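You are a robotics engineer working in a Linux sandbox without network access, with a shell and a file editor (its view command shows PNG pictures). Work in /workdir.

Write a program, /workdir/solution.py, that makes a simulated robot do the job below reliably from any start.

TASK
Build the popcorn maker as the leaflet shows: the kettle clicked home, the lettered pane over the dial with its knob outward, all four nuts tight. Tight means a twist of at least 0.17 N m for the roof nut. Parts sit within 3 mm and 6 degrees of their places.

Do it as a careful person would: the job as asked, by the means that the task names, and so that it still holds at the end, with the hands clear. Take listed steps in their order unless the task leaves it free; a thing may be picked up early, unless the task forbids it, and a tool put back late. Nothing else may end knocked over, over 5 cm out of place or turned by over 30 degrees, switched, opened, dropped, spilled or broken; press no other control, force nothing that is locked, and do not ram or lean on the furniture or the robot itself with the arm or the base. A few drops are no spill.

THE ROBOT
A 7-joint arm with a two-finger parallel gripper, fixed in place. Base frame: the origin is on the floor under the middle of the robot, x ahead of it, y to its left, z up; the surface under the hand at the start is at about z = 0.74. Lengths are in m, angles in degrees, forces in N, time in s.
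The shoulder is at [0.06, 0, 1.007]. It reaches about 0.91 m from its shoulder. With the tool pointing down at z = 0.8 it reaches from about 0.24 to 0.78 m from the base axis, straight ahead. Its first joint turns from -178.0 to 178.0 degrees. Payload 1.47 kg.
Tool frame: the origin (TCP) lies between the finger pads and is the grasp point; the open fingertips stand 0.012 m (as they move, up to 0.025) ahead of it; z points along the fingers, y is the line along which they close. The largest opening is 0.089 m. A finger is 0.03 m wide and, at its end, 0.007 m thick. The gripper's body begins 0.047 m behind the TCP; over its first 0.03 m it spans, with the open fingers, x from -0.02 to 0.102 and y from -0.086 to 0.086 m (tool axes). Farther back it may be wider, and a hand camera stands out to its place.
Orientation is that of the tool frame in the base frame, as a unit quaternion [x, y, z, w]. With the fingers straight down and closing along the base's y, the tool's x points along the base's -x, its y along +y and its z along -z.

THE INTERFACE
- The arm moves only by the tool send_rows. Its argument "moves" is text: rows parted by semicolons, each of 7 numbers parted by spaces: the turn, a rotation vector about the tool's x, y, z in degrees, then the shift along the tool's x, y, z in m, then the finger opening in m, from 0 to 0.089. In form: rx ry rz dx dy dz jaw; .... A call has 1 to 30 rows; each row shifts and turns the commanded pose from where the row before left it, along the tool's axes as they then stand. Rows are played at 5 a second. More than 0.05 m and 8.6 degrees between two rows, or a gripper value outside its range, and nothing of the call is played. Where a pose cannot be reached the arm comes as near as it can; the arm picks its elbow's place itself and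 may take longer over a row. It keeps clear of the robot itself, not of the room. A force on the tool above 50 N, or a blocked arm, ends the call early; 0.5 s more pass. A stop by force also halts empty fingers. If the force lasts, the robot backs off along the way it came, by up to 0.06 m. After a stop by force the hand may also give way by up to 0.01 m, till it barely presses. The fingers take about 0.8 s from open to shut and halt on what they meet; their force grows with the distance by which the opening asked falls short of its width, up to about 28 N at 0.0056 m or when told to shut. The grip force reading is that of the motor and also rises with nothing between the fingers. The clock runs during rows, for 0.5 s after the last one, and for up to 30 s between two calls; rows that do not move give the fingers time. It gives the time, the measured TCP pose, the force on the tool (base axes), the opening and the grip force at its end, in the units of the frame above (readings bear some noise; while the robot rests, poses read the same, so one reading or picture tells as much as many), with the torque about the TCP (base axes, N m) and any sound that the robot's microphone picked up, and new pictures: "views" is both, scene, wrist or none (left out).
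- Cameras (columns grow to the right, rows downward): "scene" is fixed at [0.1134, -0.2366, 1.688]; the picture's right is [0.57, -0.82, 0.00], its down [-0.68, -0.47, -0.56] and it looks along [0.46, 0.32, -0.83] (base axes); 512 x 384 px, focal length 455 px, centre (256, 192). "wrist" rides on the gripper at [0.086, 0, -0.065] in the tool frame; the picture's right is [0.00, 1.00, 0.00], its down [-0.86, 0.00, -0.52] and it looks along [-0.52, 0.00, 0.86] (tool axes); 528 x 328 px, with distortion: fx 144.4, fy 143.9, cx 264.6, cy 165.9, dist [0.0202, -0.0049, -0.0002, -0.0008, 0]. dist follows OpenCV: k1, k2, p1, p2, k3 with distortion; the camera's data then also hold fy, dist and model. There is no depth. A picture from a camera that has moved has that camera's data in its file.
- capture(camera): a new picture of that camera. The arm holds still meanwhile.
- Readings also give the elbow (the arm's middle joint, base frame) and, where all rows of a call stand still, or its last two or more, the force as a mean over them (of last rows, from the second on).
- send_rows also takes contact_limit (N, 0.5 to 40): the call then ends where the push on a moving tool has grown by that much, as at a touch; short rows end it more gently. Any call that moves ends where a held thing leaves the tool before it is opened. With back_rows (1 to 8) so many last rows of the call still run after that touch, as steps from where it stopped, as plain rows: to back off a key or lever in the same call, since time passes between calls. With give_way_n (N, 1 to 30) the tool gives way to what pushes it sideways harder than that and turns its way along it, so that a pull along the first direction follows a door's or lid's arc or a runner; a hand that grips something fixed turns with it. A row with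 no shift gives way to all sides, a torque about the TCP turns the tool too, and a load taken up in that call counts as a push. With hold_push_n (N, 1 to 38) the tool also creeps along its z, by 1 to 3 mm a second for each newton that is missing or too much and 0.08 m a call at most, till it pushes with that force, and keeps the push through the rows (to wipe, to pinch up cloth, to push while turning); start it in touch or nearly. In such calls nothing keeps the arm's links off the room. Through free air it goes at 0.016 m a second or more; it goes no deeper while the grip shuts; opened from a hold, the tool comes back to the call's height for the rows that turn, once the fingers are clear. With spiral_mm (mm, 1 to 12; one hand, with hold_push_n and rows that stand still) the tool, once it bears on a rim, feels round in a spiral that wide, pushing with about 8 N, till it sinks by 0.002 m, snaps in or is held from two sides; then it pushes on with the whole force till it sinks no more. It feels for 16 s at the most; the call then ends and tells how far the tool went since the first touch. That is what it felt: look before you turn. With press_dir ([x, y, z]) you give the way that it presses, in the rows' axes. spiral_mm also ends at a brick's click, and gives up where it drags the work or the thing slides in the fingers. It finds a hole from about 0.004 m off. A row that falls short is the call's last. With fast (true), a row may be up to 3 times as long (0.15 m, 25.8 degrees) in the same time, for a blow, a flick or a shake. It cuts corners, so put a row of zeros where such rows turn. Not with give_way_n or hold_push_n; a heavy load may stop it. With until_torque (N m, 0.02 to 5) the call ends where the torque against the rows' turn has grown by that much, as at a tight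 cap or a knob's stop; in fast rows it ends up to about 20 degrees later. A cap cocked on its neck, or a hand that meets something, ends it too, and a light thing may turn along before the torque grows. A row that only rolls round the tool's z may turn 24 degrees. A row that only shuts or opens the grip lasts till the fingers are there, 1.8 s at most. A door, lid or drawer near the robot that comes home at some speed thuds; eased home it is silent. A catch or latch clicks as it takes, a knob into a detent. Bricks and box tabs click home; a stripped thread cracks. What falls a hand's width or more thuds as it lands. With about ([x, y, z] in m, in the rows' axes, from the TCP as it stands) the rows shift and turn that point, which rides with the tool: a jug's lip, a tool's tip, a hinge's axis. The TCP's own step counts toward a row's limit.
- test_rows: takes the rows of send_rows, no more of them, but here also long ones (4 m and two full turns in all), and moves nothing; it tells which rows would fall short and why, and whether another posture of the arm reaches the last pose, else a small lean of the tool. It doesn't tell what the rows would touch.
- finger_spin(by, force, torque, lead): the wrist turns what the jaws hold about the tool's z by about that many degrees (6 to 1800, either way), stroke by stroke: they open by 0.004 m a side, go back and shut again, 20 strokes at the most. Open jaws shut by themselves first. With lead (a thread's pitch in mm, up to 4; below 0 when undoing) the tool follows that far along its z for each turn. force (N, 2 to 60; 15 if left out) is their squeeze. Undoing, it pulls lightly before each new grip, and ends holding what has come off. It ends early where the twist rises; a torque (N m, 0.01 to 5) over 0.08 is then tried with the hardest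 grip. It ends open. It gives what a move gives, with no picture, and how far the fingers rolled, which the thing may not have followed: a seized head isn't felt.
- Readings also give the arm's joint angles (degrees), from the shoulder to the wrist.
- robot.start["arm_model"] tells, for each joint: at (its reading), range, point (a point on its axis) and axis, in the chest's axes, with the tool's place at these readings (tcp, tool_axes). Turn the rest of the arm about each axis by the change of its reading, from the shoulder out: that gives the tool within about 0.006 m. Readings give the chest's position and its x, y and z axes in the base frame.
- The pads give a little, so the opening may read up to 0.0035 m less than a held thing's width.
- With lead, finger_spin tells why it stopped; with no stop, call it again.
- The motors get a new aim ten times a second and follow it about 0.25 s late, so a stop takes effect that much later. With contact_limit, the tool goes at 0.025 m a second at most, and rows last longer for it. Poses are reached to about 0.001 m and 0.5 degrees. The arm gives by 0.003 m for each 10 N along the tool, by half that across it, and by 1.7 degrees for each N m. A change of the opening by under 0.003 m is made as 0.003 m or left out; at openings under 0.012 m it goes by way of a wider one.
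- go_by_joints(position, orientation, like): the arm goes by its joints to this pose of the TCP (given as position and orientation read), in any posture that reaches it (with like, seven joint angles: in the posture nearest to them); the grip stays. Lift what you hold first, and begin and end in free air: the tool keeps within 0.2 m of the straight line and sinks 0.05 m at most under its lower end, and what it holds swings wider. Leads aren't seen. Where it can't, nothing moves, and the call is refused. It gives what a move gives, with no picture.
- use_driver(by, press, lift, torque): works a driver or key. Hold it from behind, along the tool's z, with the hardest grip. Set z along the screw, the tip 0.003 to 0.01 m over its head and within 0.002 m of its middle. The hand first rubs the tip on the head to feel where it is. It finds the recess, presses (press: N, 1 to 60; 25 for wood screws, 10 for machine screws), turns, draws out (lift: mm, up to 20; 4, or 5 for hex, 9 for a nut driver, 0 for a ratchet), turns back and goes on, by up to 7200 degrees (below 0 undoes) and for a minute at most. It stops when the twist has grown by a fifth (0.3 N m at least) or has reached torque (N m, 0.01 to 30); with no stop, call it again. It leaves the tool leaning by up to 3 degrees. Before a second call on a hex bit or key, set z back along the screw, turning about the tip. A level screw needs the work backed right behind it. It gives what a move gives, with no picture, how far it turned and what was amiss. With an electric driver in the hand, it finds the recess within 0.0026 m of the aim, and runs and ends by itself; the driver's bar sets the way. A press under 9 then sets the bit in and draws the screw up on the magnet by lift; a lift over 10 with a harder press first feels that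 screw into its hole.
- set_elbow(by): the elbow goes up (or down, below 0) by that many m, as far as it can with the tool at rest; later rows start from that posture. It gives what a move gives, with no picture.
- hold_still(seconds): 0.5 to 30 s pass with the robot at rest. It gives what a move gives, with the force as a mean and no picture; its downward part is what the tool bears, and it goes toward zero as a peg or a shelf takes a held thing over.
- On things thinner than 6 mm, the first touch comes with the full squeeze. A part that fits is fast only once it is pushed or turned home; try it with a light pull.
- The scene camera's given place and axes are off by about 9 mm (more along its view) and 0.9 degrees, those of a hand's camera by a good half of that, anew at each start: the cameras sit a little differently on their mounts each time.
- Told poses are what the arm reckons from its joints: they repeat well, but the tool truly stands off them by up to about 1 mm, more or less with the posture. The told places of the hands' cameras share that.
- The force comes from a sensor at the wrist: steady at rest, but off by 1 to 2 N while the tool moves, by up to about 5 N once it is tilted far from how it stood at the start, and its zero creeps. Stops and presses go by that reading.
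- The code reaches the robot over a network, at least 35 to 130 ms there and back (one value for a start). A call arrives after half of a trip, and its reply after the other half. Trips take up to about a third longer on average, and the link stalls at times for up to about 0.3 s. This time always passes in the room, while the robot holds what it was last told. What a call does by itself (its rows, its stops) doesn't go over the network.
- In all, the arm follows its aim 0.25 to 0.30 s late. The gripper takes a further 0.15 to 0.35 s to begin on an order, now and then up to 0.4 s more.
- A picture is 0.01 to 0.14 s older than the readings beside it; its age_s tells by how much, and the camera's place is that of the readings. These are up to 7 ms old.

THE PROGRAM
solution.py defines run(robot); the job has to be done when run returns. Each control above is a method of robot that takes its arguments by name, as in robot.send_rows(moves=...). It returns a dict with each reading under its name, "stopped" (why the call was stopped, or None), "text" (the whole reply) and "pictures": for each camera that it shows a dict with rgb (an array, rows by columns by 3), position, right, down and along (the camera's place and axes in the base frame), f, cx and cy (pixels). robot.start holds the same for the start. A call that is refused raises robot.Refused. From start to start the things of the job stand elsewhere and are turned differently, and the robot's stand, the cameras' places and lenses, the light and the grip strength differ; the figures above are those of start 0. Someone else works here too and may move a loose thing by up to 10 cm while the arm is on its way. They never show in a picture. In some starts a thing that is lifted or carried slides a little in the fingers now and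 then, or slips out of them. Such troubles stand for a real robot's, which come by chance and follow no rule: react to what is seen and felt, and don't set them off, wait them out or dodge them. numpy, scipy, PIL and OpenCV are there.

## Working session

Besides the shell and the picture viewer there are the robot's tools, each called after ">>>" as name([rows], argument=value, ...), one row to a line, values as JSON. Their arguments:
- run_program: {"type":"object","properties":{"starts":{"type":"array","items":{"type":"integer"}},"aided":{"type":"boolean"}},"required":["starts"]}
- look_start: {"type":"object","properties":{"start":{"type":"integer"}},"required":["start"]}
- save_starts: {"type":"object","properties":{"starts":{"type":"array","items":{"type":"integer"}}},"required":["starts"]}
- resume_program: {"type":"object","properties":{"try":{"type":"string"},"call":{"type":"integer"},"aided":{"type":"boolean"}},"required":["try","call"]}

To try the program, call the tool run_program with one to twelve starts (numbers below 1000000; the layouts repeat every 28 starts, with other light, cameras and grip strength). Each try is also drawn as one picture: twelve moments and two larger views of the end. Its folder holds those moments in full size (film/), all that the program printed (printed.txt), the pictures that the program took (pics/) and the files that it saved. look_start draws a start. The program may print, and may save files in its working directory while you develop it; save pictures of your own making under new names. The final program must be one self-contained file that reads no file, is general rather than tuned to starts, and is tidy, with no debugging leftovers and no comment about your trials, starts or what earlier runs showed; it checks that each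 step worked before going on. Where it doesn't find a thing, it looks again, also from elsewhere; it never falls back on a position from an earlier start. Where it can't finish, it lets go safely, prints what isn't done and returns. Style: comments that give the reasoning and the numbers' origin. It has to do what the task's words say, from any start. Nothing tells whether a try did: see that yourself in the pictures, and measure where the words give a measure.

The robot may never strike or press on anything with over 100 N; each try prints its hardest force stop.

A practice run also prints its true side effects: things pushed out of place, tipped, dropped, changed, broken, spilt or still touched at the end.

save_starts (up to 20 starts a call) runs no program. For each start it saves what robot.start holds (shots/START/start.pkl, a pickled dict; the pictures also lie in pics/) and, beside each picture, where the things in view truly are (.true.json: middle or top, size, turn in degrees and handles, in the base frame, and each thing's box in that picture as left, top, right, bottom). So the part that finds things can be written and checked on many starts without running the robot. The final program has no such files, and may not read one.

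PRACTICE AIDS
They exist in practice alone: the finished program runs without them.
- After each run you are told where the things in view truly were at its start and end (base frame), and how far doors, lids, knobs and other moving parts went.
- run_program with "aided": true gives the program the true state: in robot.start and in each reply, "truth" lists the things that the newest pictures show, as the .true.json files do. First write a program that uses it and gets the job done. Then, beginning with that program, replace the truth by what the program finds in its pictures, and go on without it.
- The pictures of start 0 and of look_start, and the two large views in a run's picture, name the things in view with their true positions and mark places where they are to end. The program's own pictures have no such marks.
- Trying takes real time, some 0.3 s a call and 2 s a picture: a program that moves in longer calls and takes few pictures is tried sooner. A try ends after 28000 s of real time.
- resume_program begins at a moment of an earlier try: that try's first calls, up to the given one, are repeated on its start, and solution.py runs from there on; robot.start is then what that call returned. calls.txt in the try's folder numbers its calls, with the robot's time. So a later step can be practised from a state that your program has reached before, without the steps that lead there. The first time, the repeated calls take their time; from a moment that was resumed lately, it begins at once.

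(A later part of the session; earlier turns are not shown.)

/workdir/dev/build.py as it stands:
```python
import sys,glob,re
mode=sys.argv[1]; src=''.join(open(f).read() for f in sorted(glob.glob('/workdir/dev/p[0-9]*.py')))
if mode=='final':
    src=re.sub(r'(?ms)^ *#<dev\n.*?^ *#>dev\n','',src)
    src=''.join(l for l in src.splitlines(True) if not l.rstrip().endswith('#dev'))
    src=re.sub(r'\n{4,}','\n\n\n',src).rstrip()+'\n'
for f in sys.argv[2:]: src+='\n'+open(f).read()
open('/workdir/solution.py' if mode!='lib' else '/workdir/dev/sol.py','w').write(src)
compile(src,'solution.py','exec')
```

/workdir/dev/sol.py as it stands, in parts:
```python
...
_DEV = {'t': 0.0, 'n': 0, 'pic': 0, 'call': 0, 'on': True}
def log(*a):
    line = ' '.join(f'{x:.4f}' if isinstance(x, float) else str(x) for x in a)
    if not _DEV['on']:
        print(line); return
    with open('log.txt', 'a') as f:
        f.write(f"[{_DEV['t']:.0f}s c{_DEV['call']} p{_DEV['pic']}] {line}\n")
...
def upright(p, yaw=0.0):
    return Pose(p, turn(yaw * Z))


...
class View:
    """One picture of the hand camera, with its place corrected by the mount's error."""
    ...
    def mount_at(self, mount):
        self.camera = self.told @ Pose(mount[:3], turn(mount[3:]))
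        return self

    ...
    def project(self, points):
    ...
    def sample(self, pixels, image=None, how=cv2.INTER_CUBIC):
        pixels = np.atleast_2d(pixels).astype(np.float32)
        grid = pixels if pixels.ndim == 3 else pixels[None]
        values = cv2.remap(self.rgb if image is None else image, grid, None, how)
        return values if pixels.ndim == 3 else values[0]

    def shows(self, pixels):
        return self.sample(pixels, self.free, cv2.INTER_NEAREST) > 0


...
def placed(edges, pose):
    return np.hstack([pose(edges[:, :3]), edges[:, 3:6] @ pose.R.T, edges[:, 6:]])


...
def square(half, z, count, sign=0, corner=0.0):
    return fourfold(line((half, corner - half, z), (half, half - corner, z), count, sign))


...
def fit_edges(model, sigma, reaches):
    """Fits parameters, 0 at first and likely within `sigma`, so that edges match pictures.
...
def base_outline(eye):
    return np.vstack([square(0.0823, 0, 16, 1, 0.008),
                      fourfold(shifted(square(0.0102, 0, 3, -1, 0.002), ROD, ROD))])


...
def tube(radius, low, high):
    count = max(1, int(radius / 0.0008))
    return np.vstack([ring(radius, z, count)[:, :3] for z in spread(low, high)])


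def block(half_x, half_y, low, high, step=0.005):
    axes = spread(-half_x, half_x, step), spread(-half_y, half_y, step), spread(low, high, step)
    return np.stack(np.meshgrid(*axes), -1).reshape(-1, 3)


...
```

View /workdir/tmp/a.png

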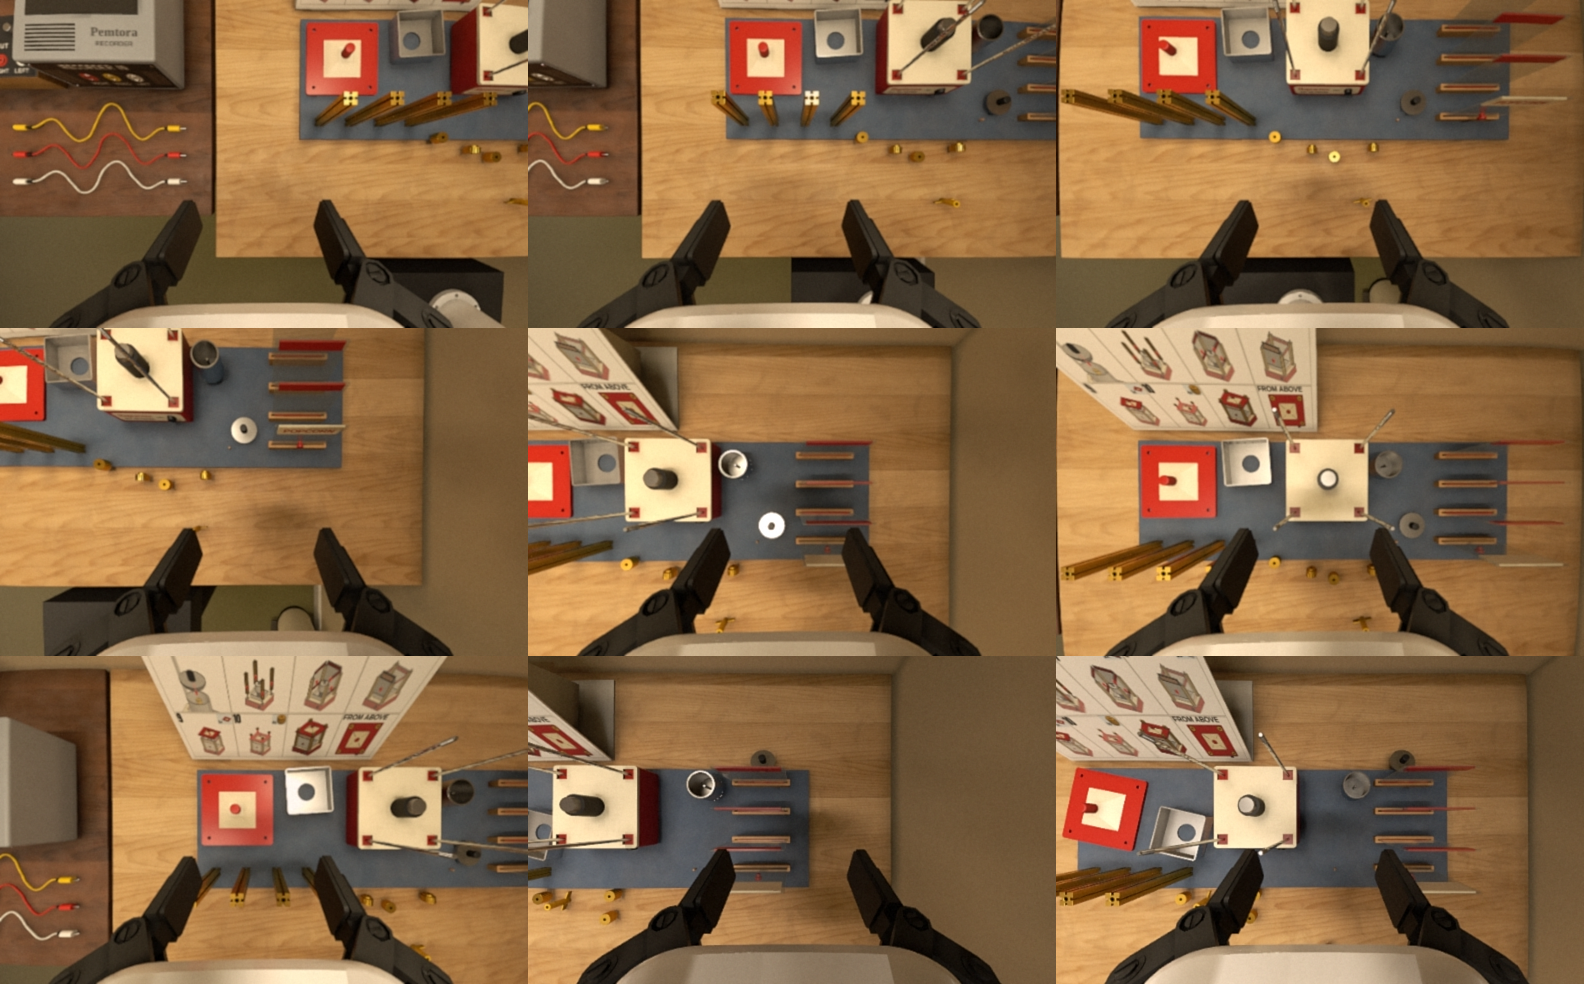

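```bash
cd /workdir
cat > dev/data.py <<'EOF'
import sys,glob,json,os; sys.path.insert(0,'/workdir/dev')
from sol import *
from sol import _DEV
_DEV['on']=False
def load(d,which=None):
    d=glob.glob(f'/workdir/runs/{d}*')[0] if not d.startswith('/') else d
    fs=sorted(glob.glob(d+'/pics/*wrist.png'))[1:]; meta=[json.loads(l) for l in open(d+'/pics.txt')]
    out=[]
    for k,(f,m) in enumerate(zip(fs,meta)):
        if which is not None and k+1 not in which: continue
        p=json.load(open(f[:-4]+'.json')); p['rgb']=cv2.imread(f)[...,::-1]
        v=View(p,np.array(m['tcp']),m['gap'],np.array(m['mount'])); v.number=m['n']; v.meta=m; out.append(v)
    return out
def truth(start):
    seen=[]
    for c in ['scene','wrist']:
        for t in json.load(open(f'/workdir/shots/{start%28}/pics/000_{c}.true.json'))['things']:
            if not any(s['name']==t['name'] and s['centre']==t['centre'] for s in seen): seen.append(t)
    return seen
def true_base(start):
    t=[t for t in truth(start) if 'base' in t['name']][0]; p=upright([*t['centre'][:2],.798],t['yaw']-90); return p+-0.004*p.R[:,0]
def fix_mount(views,base):
    m=np.zeros(6)
    for n,re in((64,(10,8,6,4,3)),(None,(2,1.5,1.2))):
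        E=placed(base_outline(None)[:n],base)
        x,q=fit_edges(lambda x,f:[(v.mount_at(m+x),E) for v in views],[.01,.01,.01,1,1,1],re); m=m+x
    for v in views: v.mount_at(m)
    return m,q
def montage(n=6,f='/workdir/tmp/a.png'):
    ims=_DEV.pop('ims'); n=min(n,len(ims))
    while len(ims)%n: ims.append(np.zeros_like(ims[0]))
    cv2.imwrite(f,np.vstack([np.hstack(ims[i:i+n]) for i in range(0,len(ims),n)]))
S17=[112,114,116,117,118,119,121,123,125,128,132,138]
EOF
python3 dev/build.py lib; cat runs/017_start112/pics/003_wrist.json 2>/dev/null | tr -d ' \n' | cut -c1-400; ls runs/017_start112/pics | head -5; cat > tmp/q.py <<'EOF'
import sys; sys.path.insert(0,'/workdir/dev')
from data import *
for s in S17:
    V=load(f'017_start{s}'); b=true_base(s); m,q=fix_mount(V,b); T=truth(s)
    g=lambda n:[t for t in T if n in t['name']]
    def col(P):
        c=np.vstack([v.sample(v.project(P))[v.shows(v.project(P))] for v in V])+4
        c=np.median(c,0); return f'{c[1]:3.0f} {np.log(c[0]/c[1]):5.2f} {np.log(c[2]/c[1]):5.2f}'
    r=g('maker roof')[0]; rp=upright([*r['centre'][:2],.7535],r['yaw']); po=np.array(g('post')[0]['centre'])
    n=np.array(g('nut')[0]['centre'])
    print(s,round(q,2),'| wood',col(block(.03,.2,.74,.74,.01)+(.3,0,0)),'| mat',col(block(.01,.1,.748,.748,.01)+(po[0]+.01,b.p[1]-.1,0)),'| deck',col(b(square(.04,0,5)[:,:3])),'| red',col(rp(square(.06,0,5)[:,:3])),'| nut',col(tube(.008,0,0)+n),'| post',col(tube(.004,-.04,.04)+po))
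EOF
python3 tmp/q.py
```

```text
000_scene.json
000_scene.png
000_wrist.json
000_wrist.png
004_wrist.json
112 0.88 | wood 136  0.34 -0.56 | mat  96 -0.00 -0.02 | deck 226  0.13 -0.29 | red  57  1.36 -0.50 | nut 101  0.44 -1.31 | post  59  0.54 -1.61
114 0.83 | wood 136  0.30 -0.49 | mat  90 -0.02  0.04 | deck 208  0.11 -0.23 | red  49  1.34 -0.38 | nut  98  0.34 -1.15 | post  57  0.47 -1.13
116 0.93 | wood 123  0.33 -0.50 | mat  81  0.00  0.01 | deck 197  0.11 -0.25 | red  48  1.37 -0.42 | nut  79  0.46 -1.37 | post  48  0.53 -1.51
117 0.88 | wood 134  0.24 -0.44 | mat  89 -0.11  0.08 | deck 212  0.03 -0.18 | red  51  1.25 -0.30 | nut 111  0.23 -1.02 | post  56  0.40 -1.19
118 0.92 | wood 128  0.34 -0.56 | mat  87  0.00 -0.03 | deck 209  0.14 -0.29 | red  58  1.30 -0.42 | nut 102  0.38 -1.29 | post  59  0.51 -1.29
119 0.96 | wood 104  0.34 -0.51 | mat  70 -0.01  0.00 | deck 175  0.12 -0.26 | red  43  1.38 -0.50 | nut  98  0.33 -0.77 | post  49  0.50 -1.64
121 0.94 | wood 121  0.32 -0.51 | mat  84 -0.02  0.04 | deck 203  0.11 -0.25 | red  49  1.39 -0.40 | nut  84  0.46 -1.35 | post  55  0.49 -1.53
123 0.83 | wood 121  0.27 -0.51 | mat  83 -0.07  0.03 | deck 206  0.07 -0.25 | red  62  1.23 -0.38 | nut 107  0.30 -1.35 | post  61  0.46 -1.34
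125 0.95 | wood 117  0.31 -0.52 | mat  79 -0.03  0.01 | deck 194  0.09 -0.27 | red  50  1.28 -0.44 | nut  74  0.39 -1.50 | post  47  0.57 -1.55
128 0.96 | wood 136  0.32 -0.49 | mat  95 -0.02  0.04 | deck 220  0.12 -0.23 | red  60  1.31 -0.37 | nut  95  0.42 -1.25 | post  61  0.50 -1.48
132 0.96 | wood 141  0.27 -0.45 | mat  97 -0.03  0.06 | deck 229  0.07 -0.18 | red  54  1.32 -0.34 | nut 123  0.34 -1.08 | post  59  0.43 -1.35
138 0.93 | wood 143  0.30 -0.45 | mat  94 -0.01  0.07 | deck 244  0.06 -0.19 | red  57  1.36 -0.36 | nut 104  0.39 -1.25 | post  63  0.46 -1.40
```

```bash
cd /workdir && ls && ls dev runs && cat dev/p1_head.py dev/p2_arm.py
```

```text
dev
pics
runs
shots
solution.py
start0
tmp
dev:
build.py
data.py
e1.py
e2.py
e3.py
e4.py
kin.py
lg.sh
lib0.py
mont.py
p1_head.py
p2_arm.py
p3_vision.py
p4_parts.py
p6_hand.py
sol.py
vis0.py
vw.py
x1.py
x2.py
x3.py
x4.py

runs:
002_start1
004_start2
005_start2
006_start2
007_start2
007_start3
008_start8
009_start8
010_start8
011_start8
012_start8
013_start8
014_start8
015_start8
016_start8
017_start112
017_start114
017_start116
017_start117
017_start118
017_start119
017_start121
017_start123
017_start125
017_start128
017_start132
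017_start138
"""Builds the popcorn maker in the order of its leaflet.

The hand camera is calibrated on the maker's base. Every part is then found, measured by
fitting its known edges to close pictures, gripped, measured again in the fingers, felt into
its place, and checked there.

Lengths are in m, angles in degrees, forces in N. The sizes of the parts and of the hand were
measured in calibrated pictures; the other figures of the robot come from its description.
"""
import itertools

import cv2
import numpy as np
from scipy.spatial.transform import Rotation

#<dev
import json as _json, os as _os, time as _time
cv2.setNumThreads(1)
np.set_printoptions(precision=4, suppress=True, linewidth=200)
_DEV = {'t': 0.0, 'n': 0, 'pic': 0, 'call': 0, 'on': True}
_KEYS = {'time','position','orientation','ft_force','ft_torque','finger_gap','gripper_force','joint angles','elbow','chest position','chest axes','stopped','text','pictures','truth','taken','mean force',"joints allow a turn about the tool's z of"}
def log(*a):
    line = ' '.join(f'{x:.4f}' if isinstance(x, float) else str(x) for x in a)
    if not _DEV['on']:
        print(line); return
    with open('log.txt', 'a') as f:
        f.write(f"[{_DEV['t']:.0f}s c{_DEV['call']} p{_DEV['pic']}] {line}\n")
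def dbg(name, view, E, size=300, pad=14):
    if len(E) == 0 or _DEV.get('nodbg'): return
    uv = view.project(E[:, :3]); lo, hi = uv.min(0) - pad, uv.max(0) + pad
    c = (lo + hi) / 2; s = size / min(500, (hi - lo).max())
    M = np.array([[s, 0, size / 2 - s * c[0]], [0, s, size / 2 - s * c[1]]])
    im = cv2.warpAffine(np.ascontiguousarray(view.rgb[..., ::-1]).astype(np.uint8), M, (size, size), flags=cv2.INTER_CUBIC)
    for p in uv @ M[:, :2].T + M[:, 2]:
        if abs(p).max() < 2000: cv2.circle(im, (int(p[0] * 8), int(p[1] * 8)), 6, (0, 255, 0), -1, cv2.LINE_AA, 3)
    _DEV['n'] += 1
    cv2.putText(im, f"{_DEV['n']} p{getattr(view,'number',0)} {name}", (2, 12), 0, 0.42, (255, 0, 255), 1, cv2.LINE_AA)
    if _DEV['on']: cv2.imwrite(f"dbg_{_DEV['n']:03d}.jpg", im)
    else: _DEV.setdefault('ims', []).append(im)
#>dev

# ---------------------------------------------------------------------------- geometry

X, Y, Z = np.eye(3)
DOWN = np.diag([1.0, -1.0, -1.0])  # fingers down, the camera on the side away from the robot


class Failed(Exception):
    """A step did not work."""


def turn(vector):
    """The rotation matrix of a rotation vector in degrees."""
    return cv2.Rodrigues(np.radians(np.asarray(vector, float)))[0]


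def rotvec(matrix):
    return Rotation.from_matrix(matrix).as_rotvec(degrees=True)


def unit(vector):
    return vector / max(np.linalg.norm(vector), 1e-12)


def level(heading):
    """The level unit vector that points along a heading."""
    return np.array([np.cos(np.radians(heading)), np.sin(np.radians(heading)), 0.0])


def heading_of(vector):
    return np.degrees(np.arctan2(vector[1], vector[0]))


def wrap(angle, period=360.0):
    return (angle + period / 2) % period - period / 2


def tipping(axis):
    """The shortest rotation, as a vector, that takes the vertical to this axis."""
    return unit(np.cross(Z, axis)) * np.degrees(np.arccos(np.clip(axis[2], -1, 1)))


def flat_distance(a, b):
    return np.linalg.norm((np.asarray(a) - b)[..., :2], axis=-1)


class Pose:
    """A position p and a rotation matrix R; a @ b chains two poses."""

    def __init__(self, p=(0, 0, 0), R=None):
        self.p = np.array(p, float)
        self.R = np.eye(3) if R is None else R

    def __matmul__(self, other):
        return Pose(self(other.p), self.R @ other.R)

    def __call__(self, points):
        return np.asarray(points, float) @ self.R.T + self.p

    def __add__(self, shift):
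        return Pose(self.p + shift, self.R)

    def inverse(self):
        return Pose(-self.p @ self.R, self.R.T)

    def at_height(self, z):
        return self + (z - self.p[2]) * Z

    @property
    def yaw(self):
        return heading_of(self.R[:, 0])

    @property
    def tilt(self):
        return np.degrees(np.arccos(np.clip(self.R[2, 2], -1, 1)))
    #<dev
    def __repr__(self):
        return f'<{self.p[0]:.4f} {self.p[1]:.4f} {self.p[2]:.4f} yaw {self.yaw:.1f} tilt {self.tilt:.1f}>'
    #>dev


def upright(p, yaw=0.0):
    return Pose(p, turn(yaw * Z))


def hand_axes(heading, lean=0.0):
    """Tool axes with the camera toward `heading`; a lean above 0 swings the fingers that way."""
    return turn(heading * Z) @ turn(-lean * Y) @ DOWN


# ---------------------------------------------------------------------------- the arm

SHOULDER = np.array([0.06, 0.0, 1.007])
CAMERA = np.array([0.086, 0.0, -0.065])  # in the tool frame
OPEN = 0.089


def tip_length(gap):
    """How far the fingertips stand ahead of the TCP: they swing on links 0.055 m long."""
    return np.sqrt(0.055 ** 2 - (gap / 2 - 0.009) ** 2) - 0.030


def hand_boxes(gap):
    """Boxes round the hand and wrist in the tool frame, as [box, low or high corner, axis]."""
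    tip, half = tip_length(gap), gap / 2
    boxes = [((-0.021, -0.048, -0.077), (0.021, 0.048, -0.047)),  # front of the body
             ((-0.037, -0.050, -0.150), (0.037, 0.050, -0.077)),  # body
             ((-0.048, -0.048, -0.270), (0.048, 0.048, -0.150)),  # wrist
             ((0.069, -0.015, -0.095), (0.103, 0.015, -0.049)),   # camera
             ((0.030, -0.005, -0.125), (0.075, 0.005, -0.075)),   # its stalk
             ((-0.062, -0.018, -0.125), (-0.025, 0.018, -0.081))]  # housing opposite it
    finger = [((-0.015, half, tip - 0.026), (0.015, half + 0.007, tip)),
              ((-0.016, half, tip - 0.060), (0.016, half + 0.016, tip - 0.026)),
              ((-0.016, half / 2, -0.060), (0.016, half + 0.032, tip - 0.046)),
              ((-0.012, 0.030, -0.095), (0.012, 0.058 + 0.32 * gap, -0.045))]
    boxes += finger + [((a[0], -b[1], a[2]), (b[0], -a[1], b[2])) for a, b in finger]
    return np.array(boxes)


def corners(box):
    return np.array(list(itertools.product(*np.transpose(box))))


def wrist_state(tool):
    """The spare reach at a tool pose, and the angle of the last joint there.

    From the arm's model: the wrist's centre lies 0.247 m behind the TCP and 0.076 m aside,
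    and at most 0.649 m from the shoulder.
    """
    along = tool.R[:, 2]
    out = tool.p - SHOULDER
    aside = unit(out - (out @ along) * along)
    spare = 0.649 - np.linalg.norm(out - 0.247 * along - 0.076 * aside)
    return spare, np.degrees(np.arctan2(-aside @ tool.R[:, 1], aside @ tool.R[:, 0]))


def reachable(tool, spare=0.008):
    """Short of full stretch, and clear of the last joint's stops at 175 degrees."""
    left, roll = wrist_state(tool)
    return left > spare and abs(roll) < 150 and np.hypot(*tool.p[:2]) > 0.27


def between(a, b, step, turn_step=8.0):
    """Poses on a straight line from a to b; the hand never rolls through its joint's stop."""
    def split(tool):
        tip = tipping(-tool.R[:, 2])
        roll = heading_of((turn(-tip) @ tool.R)[:, 0])
        azimuth = heading_of(tool.p)
        return tip, azimuth + wrap(roll - azimuth)

    (tip_a, roll_a), (tip_b, roll_b) = split(a), split(b)
    angle = np.hypot(np.linalg.norm(tip_b - tip_a), roll_b - roll_a) * 1.05
    count = max(1, int(np.ceil(max(np.linalg.norm(b.p - a.p) / step, angle / turn_step))))
    return [Pose(a.p + s * (b.p - a.p),
                 turn(tip_a + s * (tip_b - tip_a)) @ hand_axes(roll_a + s * (roll_b - roll_a)))
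            for s in np.arange(1, count + 1) / count]


class Arm:
    """Moves the tool by poses in the base frame.

    Rows add to the robot's own aim, which it does not report. `aim` is our reckoning of it.
    """

    def __init__(self, robot):
        self.robot = robot
        self.jaw = min(OPEN, robot.start["finger_gap"])
        self._read(robot.start)
        self._resync()

    def _read(self, reply):
        self.reply = reply
        self.tool = Pose(reply["position"], Rotation.from_quat(reply["orientation"]).as_matrix())
        self.gap = reply["finger_gap"]
        self.force = np.array(reply["ft_force"])
        self.stopped = reply["stopped"]
        _DEV['t'] = reply['time']  #dev

    def _resync(self):
        self.aim, self.arrivals = self.tool, 1

    def call(self, name, **arguments):
        """Calls a control that leaves the robot's aim where the tool ends."""
        _DEV['call'] += 1  #dev
        self._read(getattr(self.robot, name)(**arguments))
        log(name, {k: v for k, v in arguments.items() if k != 'moves'}, self.tool, 'gap', self.gap, 'F', self.force, '|', self.stopped and self.stopped[:90], '|', ' / '.join(l for l in self.reply['text'].split('\n') if l.split(':')[0] not in ('time', 'position', 'orientation', 'ft_force', 'finger_gap', 'gripper_force', 'joint angles', 'elbow', 'chest position', 'chest axes', 'stopped') and not l.startswith(('joints allow','stopped in'))))  #dev
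        self._resync()
        return self.reply

    def play(self, poses, **options):
        """Sends one row for each pose. True if all of them were played."""
        for first in range(0, len(poses), 30):
            rows = []
            for pose in poses[first:first + 30]:
                move = self.aim.inverse() @ pose
                rows.append(" ".join(f"{v:.5f}" for v in (*rotvec(move.R), *move.p, self.jaw)))
                self.aim = pose
            _DEV['call'] += 1  #dev
            self._read(self.robot.send_rows(moves="; ".join(rows), **options))
            if 'hold_push_n' in options or 'give_way_n' in options or self.stopped or set(self.reply) - _KEYS: log('  rows', len(rows), options, 'off', np.round((self.tool.p - self.aim.p) * 1e3, 1), self.tool, 'gap', self.gap, 'F', self.force, '|', self.stopped and self.stopped[:90], '|', ' / '.join(l for l in self.reply['text'].split('\n') if l.split(':')[0] not in ('time', 'position', 'orientation', 'ft_force', 'finger_gap', 'gripper_force', 'joint angles', 'elbow', 'chest position', 'chest axes', 'stopped') and not l.startswith(('joints allow','stopped in'))))  #dev
            if self.stopped or "hold_push_n" in options or "give_way_n" in options:
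                self._resync()
            if self.stopped:
                return False
        return True

    def push(self, target, step=0.002, **options):
        """A straight move that may meet something. True if it was not stopped."""
        return self.play(between(self.aim, target, step), **options)

    def go(self, *targets, step=0.045, rest=0):
        """Straight moves through free air, checked at the end."""
        for _ in range(3):
            poses = []
            for target in targets:
                poses += between(poses[-1] if poses else self.aim, target, step)
            if not self.play(poses + poses[-1:] * rest):
                if "left the tool" in self.stopped and self.jaw > 0:
                    continue  # open fingers have only come off something that they touched
                raise Failed(f"a move was stopped: {self.stopped}")
            miss = self.tool.p - self.aim.p
            twist = rotvec(self.tool.R @ self.aim.R.T)
            if np.linalg.norm(miss) < 0.004 and np.linalg.norm(twist) < 1.5:
                # The joints move in steps of about 1.5 mm at the tool, so each arrival is a
                # noisy reading of the robot's aim: average them.
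                self.arrivals = min(self.arrivals + 1, 8)
                self.aim = Pose(self.aim.p + miss / self.arrivals,
                                turn(twist / self.arrivals) @ self.aim.R)
                return
            log('  missed', targets[-1], miss, twist, self.reply['joint angles'])  #dev
            self._resync()
            targets = targets[-1:]
        raise Failed("the arm does not reach a pose")

    def settle(self, target, tolerance=0.0003, point=(0, 0, 0), tries=6):
        """Goes to a pose until a point that rides with the tool is sideways within tolerance.

        A slightly different height puts the joints on other steps, and so gives a new chance.
        """
        nudge = np.zeros(3)
        for attempt in range(tries):
            self.go(target + nudge, step=0.015)
            miss = (self.tool(point) - target(point)) * (1, 1, 0)
            if np.linalg.norm(miss) < tolerance * (1 + attempt / 6):
                break
            nudge = 0.5 * nudge * (1, 1, 0) - 0.6 * miss + 0.0007 * ((attempt + 1) % 3) * Z
        log('  settle', attempt, np.round(miss * 1e3, 2))  #dev

    def grip(self, opening):
        self.jaw = opening
        self.play([self.aim] * 3)
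        log('  grip', opening, '->', self.gap, self.reply['gripper_force'], self.force)  #dev

    def untwist(self, tool):
        """Goes to a pose high in free air, in the plain posture with the elbow on top."""
        azimuth = heading_of(tool.p)
        like = [azimuth, 5, 0, 100, 0, 70, wrist_state(tool)[1]]
        self.call("go_by_joints", position=tool.p.tolist(),
                  orientation=Rotation.from_matrix(tool.R).as_quat().tolist(),
                  like=[float(angle) for angle in like])
```

```bash
cd /workdir && cat dev/p3_vision.py dev/p4_parts.py
```

```text
# ---------------------------------------------------------------------------- pictures

class View:
    """One picture of the hand camera, with its place corrected by the mount's error."""

    def __init__(self, picture, tcp, gap, mount):
        self.rgb = picture["rgb"].astype(np.float32)
        self.focal = np.array([picture["f"], picture["fy"]])
        self.centre = np.array([picture["cx"], picture["cy"]])
        self.distortion = np.array(picture["dist"], float)
        u, _, vt = np.linalg.svd(np.transpose([picture[k] for k in ("right", "down", "along")]))
        # The camera's axes are told more finely than the tool's, so take those from the
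        # picture; the place comes from the arm, so that eye and hand share one frame.
        pitch = turn(-31.15 * Y) @ turn(90 * Z)
        self.tool = Pose(tcp, u @ vt @ pitch.T)
        self.told = self.tool @ Pose(CAMERA, pitch)
        self.gap = gap
        self.mount_at(mount)
        self.mask_hand()

    def mount_at(self, mount):
        self.camera = self.told @ Pose(mount[:3], turn(mount[3:]))
        return self

    def mask_hand(self):
        """Marks in `free` the pixels that the hand itself does not cover."""
        self.free = np.zeros(self.rgb.shape[:2], np.uint8)
        self.free[3:-3, 3:-3] = 1
        boxes = hand_boxes(self.gap)
        for box in (boxes[0], *boxes[6:]):
            self.hide(self.tool(corners(box + [[-0.001], [0.001]])))
        self.free[285:] = 0  # from this row on there is only the gripper's body

    def hide(self, points):
        hull = cv2.convexHull(np.round(self.project(points)).astype(np.int32))
        cv2.fillConvexPoly(self.free, hull, 0)

    def project(self, points):
        seen = (np.asarray(points, float) - self.camera.p) @ self.camera.R
        depth = np.maximum(seen[..., 2], 1e-3)
        x, y = seen[..., 0] / depth, seen[..., 1] / depth
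        k1, k2, p1, p2, _ = self.distortion
        r = np.minimum(x * x + y * y, 5.0)  # the lens model holds only within the picture
        k = 1 + k1 * r + k2 * r * r
        x, y = np.clip(x, -9, 9), np.clip(y, -9, 9)
        bent = [x * k + 2 * p1 * x * y + p2 * (r + 2 * x * x),
                y * k + 2 * p2 * x * y + p1 * (r + 2 * y * y)]
        return self.centre + self.focal * np.stack(bent, -1)

    def sample(self, pixels, image=None, how=cv2.INTER_CUBIC):
        pixels = np.atleast_2d(pixels).astype(np.float32)
        grid = pixels if pixels.ndim == 3 else pixels[None]
        values = cv2.remap(self.rgb if image is None else image, grid, None, how)
        return values if pixels.ndim == 3 else values[0]

    def shows(self, pixels):
        return self.sample(pixels, self.free, cv2.INTER_NEAREST) > 0


# An edge is an array of samples: place (3), direction (3), and a sign. Seen with the edge
# running ahead, the sign is 1 if its left is the brighter side, -1 if its right is, else 0.

def line(a, b, count, sign=0):
    a, b = np.array(a, float), np.array(b, float)
    along = (np.arange(count)[:, None] + 0.5) / count
    return np.hstack([a + along * (b - a), np.tile([*unit(b - a), sign], (count, 1))])


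def ring(radius, z, count, sign=0, span=(0.0, 360.0)):
    t = np.radians(span[0] + (np.arange(count) + 0.5) / count * (span[1] - span[0]))
    c, s, one = np.cos(t), np.sin(t), np.ones(count)
    return np.stack([radius * c, radius * s, z * one, -s, c, 0 * one, sign * one], 1)


def placed(edges, pose):
    return np.hstack([pose(edges[:, :3]), edges[:, 3:6] @ pose.R.T, edges[:, 6:]])


QUARTERS = [upright((0, 0, 0), yaw) for yaw in (0, 90, 180, 270)]


def fourfold(*edges):
    return np.vstack([placed(np.vstack(edges), quarter) for quarter in QUARTERS])


def square(half, z, count, sign=0, corner=0.0):
    return fourfold(line((half, corner - half, z), (half, half - corner, z), count, sign))


def shifted(edges, x, y):
    return edges + (x, y, 0, 0, 0, 0, 0)


def cylinder(radius, low, high, eye, count, sign=0, flank=3):
    """The outline of an upright cylinder as seen from `eye`."""
    toward, away = heading_of(eye), np.hypot(*eye[:2])
    if away < 1.3 * radius:
        return ring(radius, high if eye[2] > low else low, count, sign)
    half = np.degrees(np.arccos(radius / away))
    near, far = (low, high) if eye[2] > low else (high, low)
    left, right = radius * level(toward + half), radius * level(toward - half)
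    if eye[2] <= low:
        sign = -sign
    return np.vstack([ring(radius, near, count // 2, sign, (toward - half, toward + half)),
                      line(left + near * Z, left + far * Z, flank, sign),
                      ring(radius, far, count // 2, sign, (toward + half, toward + 360 - half)),
                      line(right + far * Z, right + near * Z, flank, sign)])


def in_picture(view, edges):
    """The samples' pixels, and the unit normals there that point to the edge's left."""
    pixels = view.project(edges[:, :3])
    ahead = view.project(edges[:, :3] + 1e-4 * edges[:, 3:6]) - pixels
    ahead /= np.linalg.norm(ahead, axis=1, keepdims=True) + 1e-12
    return pixels, np.stack([ahead[:, 1], -ahead[:, 0]], 1)


def find_edges(view, edges, reach):
    """For each sample, the best colour step within `reach` pixels across it, and its weight."""
    pixels, normals = in_picture(view, edges)
    offsets = np.arange(-reach - 1, reach + 1.01, 0.25)
    profile = view.sample(pixels[:, None] + offsets[None, :, None] * normals[:, None])
    change, offsets = profile[:, 4:] - profile[:, :-4], offsets[2:-2]
    slope = np.linalg.norm(change, axis=2)
    peaks = np.zeros(slope.shape, bool)
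    peaks[:, 2:-2] = (slope[:, 2:-2] >= slope[:, 1:-3]) & (slope[:, 2:-2] > slope[:, 3:-1])
    peaks &= change.sum(2) * edges[:, 6:] >= 0
    best = np.argmax(peaks * np.sqrt(slope) * np.exp(-0.5 * (offsets / reach) ** 2), 1)
    best, each = np.clip(best, 2, len(offsets) - 3), np.arange(len(edges))
    before, top, after = (slope[each, best + k] for k in (-2, 0, 2))
    vertex = 0.25 * np.clip((before - after) / np.minimum(before - 2 * top + after, -1e-6), -2, 2)
    found = pixels + (offsets[best] + vertex)[:, None] * normals
    # Grain alone gives steps of about 3 grey levels a pixel; 15 is a clear edge.
    weight = np.clip((top - 3) / 12, 0, 1) * peaks.any(1)
    shown = view.shows(pixels)
    return found, normals, weight * shown, shown


def fit_edges(model, sigma, reaches):
    """Fits parameters, 0 at first and likely within `sigma`, so that edges match pictures.

    model(x, fresh) gives [(view, edges)]; it may pick other samples only when `fresh`.
    Returns x and the share of the visible samples that lie on an edge.
    """
    sigma = np.asarray(sigma, float)
    free = np.flatnonzero(sigma)
    x = np.zeros(len(sigma))
    for reach in reaches:
        matches = [find_edges(view, edges, reach) for view, edges in model(x, True)]
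        weight, shown = (np.concatenate([match[k] for match in matches]) for k in (2, 3))

        def misses(x):
            return np.concatenate([((view.project(edges[:, :3]) - match[0]) * match[1]).sum(1)
                                   for (view, edges), match in zip(model(x, False), matches)])

        miss = misses(x)
        slopes = np.stack([(misses(x + 1e-3 * sigma * np.eye(len(x))[k]) - miss) * 1e3
                           for k in free], 1)
        step = np.zeros(len(free))
        for _ in range(6):
            # Samples far off count for little; the others are good to about 0.4 pixels.
            w = weight / (1 + ((miss + slopes @ step) / (0.3 * reach)) ** 2) ** 2 / 0.4 ** 2
            step = -np.linalg.solve(slopes.T @ (slopes * w[:, None]) + np.eye(len(free)),
                                    slopes.T @ (w * miss) + x[free] / sigma[free])
        x[free] += step * sigma[free]
    agree = (np.abs(misses(x)) < 0.7) & (weight > 0.2)
    return x, agree.sum() / max(shown.sum(), 0.3 * len(shown))


def moved(pose, x, about):
    """The pose shifted by x[:3] and turned by x[3:6] in the frame `about`."""
    return about @ Pose(x[:3], turn(x[3:6])) @ about.inverse() @ pose


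def fit_pose(views, outline, pose, sigma, reaches=(3, 2, 1.5, 1.2), about=None):
    """Refines a thing's pose. outline(eye) gives its edges as seen from there, in its frame."""
    about = about or Pose(pose.p)
    samples = []

    def model(x, fresh):
        now = moved(pose, x, about)
        if fresh:
            samples[:] = [outline(now.inverse()(view.camera.p)) for view in views]
        return [(view, placed(edges, now)) for view, edges in zip(views, samples)]

    x, quality = fit_edges(model, sigma, reaches)
    return moved(pose, x, about), quality


# ---------------------------------------------------------------------------- the parts
# Each part's frame has its origin under its middle, and z up; the base's is on its deck.

TABLE, MAT = 0.740, 0.748
DECK = 0.050        # the deck's height over the mat
ROD = 0.065         # the rods stand this far from the base's middle along both of its axes
ROD_TOP = 0.133     # over the deck


def base_outline(eye):
    return np.vstack([square(0.0823, 0, 16, 1, 0.008),
                      fourfold(shifted(square(0.0102, 0, 3, -1, 0.002), ROD, ROD))])


def catcher_outline(eye):
    return np.vstack([square(0.0502, 0.024, 10, 1, 0.008), ring(0.0201, 0.003, 24)])


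def kettle_outline(eye):
    return np.vstack([ring(0.0279, 0.048, 32), ring(0.0248, 0.048, 24),
                      cylinder(0.028, 0, 0.048, eye, 16)])


def lid_outline(eye):
    return np.vstack([ring(0.029, 0.010, 32), cylinder(0.0078, 0.012, 0.023, eye, 16, 0, 2)])


def stirrer_outline(eye):
    return np.vstack([ring(0.0068, 0.032, 20), ring(0.003, 0.032, 12, -1),
                      cylinder(0.007, 0.006, 0.032, eye, 8, 0, 4)])


def nut_outline(eye):
    return np.vstack([ring(0.0124, 0.018, 24), ring(0.003, 0.018, 12, -1),
                      cylinder(0.0124, 0.004, 0.018, eye, 16)])


def post_top(z):
    half, slot, floor = 0.010, 0.0019, 0.0061
    return np.vstack([ring(0.0032, z, 12, -1),
                      fourfold(line((half, -half + 0.001, z), (half, -slot - 0.001, z), 3),
                               line((half, slot + 0.001, z), (half, half - 0.001, z), 3),
                               line((half, -slot, z), (floor, -slot, z), 1),
                               line((floor, -slot, z), (floor, slot, z), 1),
                               line((floor, slot, z), (half, slot, z), 1))])


def post_outline(eye):
    edges = [post_top(0.124)] if eye[2] > 0.124 else []
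    for quarter in QUARTERS:
        x, y, _ = quarter.inverse()(eye)
        if x > 0.010:
            edges.append(placed(line((0.01, -0.009, 0), (0.01, 0.009, 0), 6), quarter))
        if (x > 0.010) != (y > 0.010):
            edges.append(placed(line((0.01, 0.01, 0), (0.01, 0.01, 0.124), 14), quarter))
    return np.vstack(edges)


def roof_outline(eye):
    return np.vstack([square(0.0818, 0.0055, 12, 0, 0.008), square(0.0421, 0.0055, 10, 1, 0.003),
                      fourfold(shifted(ring(0.0034, 0.0055, 8), ROD, ROD))])


def band(low, high, eye):
    """The outline of a pane's coloured band; the pane lies in its frame's x-z plane."""
    side = 1.0 if eye[1] > 0 else -1.0
    near, far, end = 0.0017 * side, -0.0017 * side, 0.050
    edges = [line((-end, far, high), (end, far, high), 16),
             line((-end, near, low if abs(eye[1]) > 0.008 else high),
                  (end, near, low if abs(eye[1]) > 0.008 else high), 16)]
    for x in (-end, end):
        edges.append(line((x, far, high), (x, near, high), 2))
        if abs(eye[1]) > 0.008:
            edges.append(line((x, near, low), (x, near, high), 4))
    return np.vstack(edges)


def pane_outline(eye):
    return band(0.107, 0.119, eye)


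def hatch_outline(eye):
    return band(0.089, 0.119, eye)


def spread(low, high, step=0.005):
    return np.linspace(low, high, int(np.ceil((high - low) / step)) + 1)


def tube(radius, low, high):
    count = max(1, int(radius / 0.0008))
    return np.vstack([ring(radius, z, count)[:, :3] for z in spread(low, high)])


def block(half_x, half_y, low, high, step=0.005):
    axes = spread(-half_x, half_x, step), spread(-half_y, half_y, step), spread(low, high, step)
    return np.stack(np.meshgrid(*axes), -1).reshape(-1, 3)


def around(points):
    return np.vstack([quarter(points) for quarter in QUARTERS])


class Grip:
    """A way to hold a part: the tool's pose in the part's frame, and the width it grips."""

    def __init__(self, spot, width, depth, yaw, lean, penalty=0.0):
        """The pads close on `spot`, with the fingertips `depth` beyond it."""
        axes = hand_axes(yaw, lean)
        self.tool = Pose(spot - (tip_length(width) - depth) * axes[:, 2], axes)
        self.width, self.lean, self.penalty = width, lean, penalty


ROUND, SQUARE, FLAT = range(0, 360, 15), range(0, 360, 90), (0, 180)
LEANS = (0, 12, 24, 36)


def grips_on(height, width, depth, yaws, leans=LEANS, penalty=0.0):
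    return [Grip(height * Z, width, depth, yaw, lean, penalty) for yaw in yaws for lean in leans]


class Sort:
    """What like parts share: edges, points of the body, grips, and yaws that look the same."""

    def __init__(self, name, outline, body, grips, yaws):
        self.name, self.outline, self.grips, self.yaws = name, outline, grips, yaws
        self.body = np.vstack(body)


BASE = Sort("base", base_outline,
            [block(0.082, 0.082, -DECK, 0, 0.012), tube(0.020, 0, 0.028),
             around(tube(0.002, 0, ROD_TOP) + (ROD, ROD, 0))],
            grips_on(0.016, 0.040, 0.008, ROUND), [0])
CATCHER = Sort("catcher", catcher_outline,
               [block(0.05, 0.05, 0, 0.003, 0.01), around(block(0.05, 0, 0, 0.024) + 0.0485 * Y)],
               [Grip(quarter((along, 0.0485, 0.016)), 0.003, 0.008, quarter.yaw + yaw, lean)
                for quarter in QUARTERS for along in (-0.015, 0.015)
                for yaw in FLAT for lean in (0, 12)], SQUARE)
KETTLE = Sort("kettle", kettle_outline, [tube(0.028, 0, 0.048), tube(0.025, 0.02, 0.048)],
              grips_on(0.036, 0.056, 0.008, ROUND), ROUND)
STIRRER = Sort("stirrer", stirrer_outline, [tube(0.007, 0, 0.032), block(0.0225, 0.001, 0, 0.008)],
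               grips_on(0.027, 0.014, 0.006, ROUND), ROUND)
LID = Sort("lid", lid_outline,
           [tube(radius, 0.010, 0.010) for radius in (0.013, 0.018, 0.023, 0.029)]
           + [tube(0.024, 0, 0.005), tube(0.008, 0.010, 0.023)],
           grips_on(0.018, 0.016, 0.0055, ROUND, [0]) + grips_on(0.018, 0.016, 0.003, ROUND, [12]),
           ROUND)
POST = Sort("post", post_outline, [block(0.01, 0.01, 0, 0.124, 0.007)],
            grips_on(0.112, 0.020, 0.010, SQUARE), SQUARE)
PANE_BODY = block(0.0585, 0, 0, 0.119, 0.007)
PANE_GRIPS = grips_on(0.109, 0.003, 0.010, FLAT, LEANS + (48,))
PANE = Sort("side pane", pane_outline, [PANE_BODY], PANE_GRIPS, FLAT)
HATCH = Sort("lettered pane", hatch_outline, [PANE_BODY], PANE_GRIPS, [0])
ROOF = Sort("roof", roof_outline,
            [block(0.082, 0.082, 0, 0.0055, 0.01), tube(0.016, 0.017, 0.017), tube(0.010, 0.02, 0.038)],
            grips_on(0.031, 0.020, 0.007, ROUND, [0]) + grips_on(0.031, 0.020, 0.005, ROUND, [12, 24]),
            SQUARE)
NUT = Sort("nut", nut_outline, [tube(0.0125, 0.004, 0.018), tube(0.0065, 0, 0)],
           grips_on(0.012, 0.025, 0.006, ROUND, [0]), ROUND)


class Part:
    def __init__(self, sort, pose):
        self.sort, self.pose, self.built = sort, pose, False

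    def points(self):
        return self.pose(self.sort.body)
```

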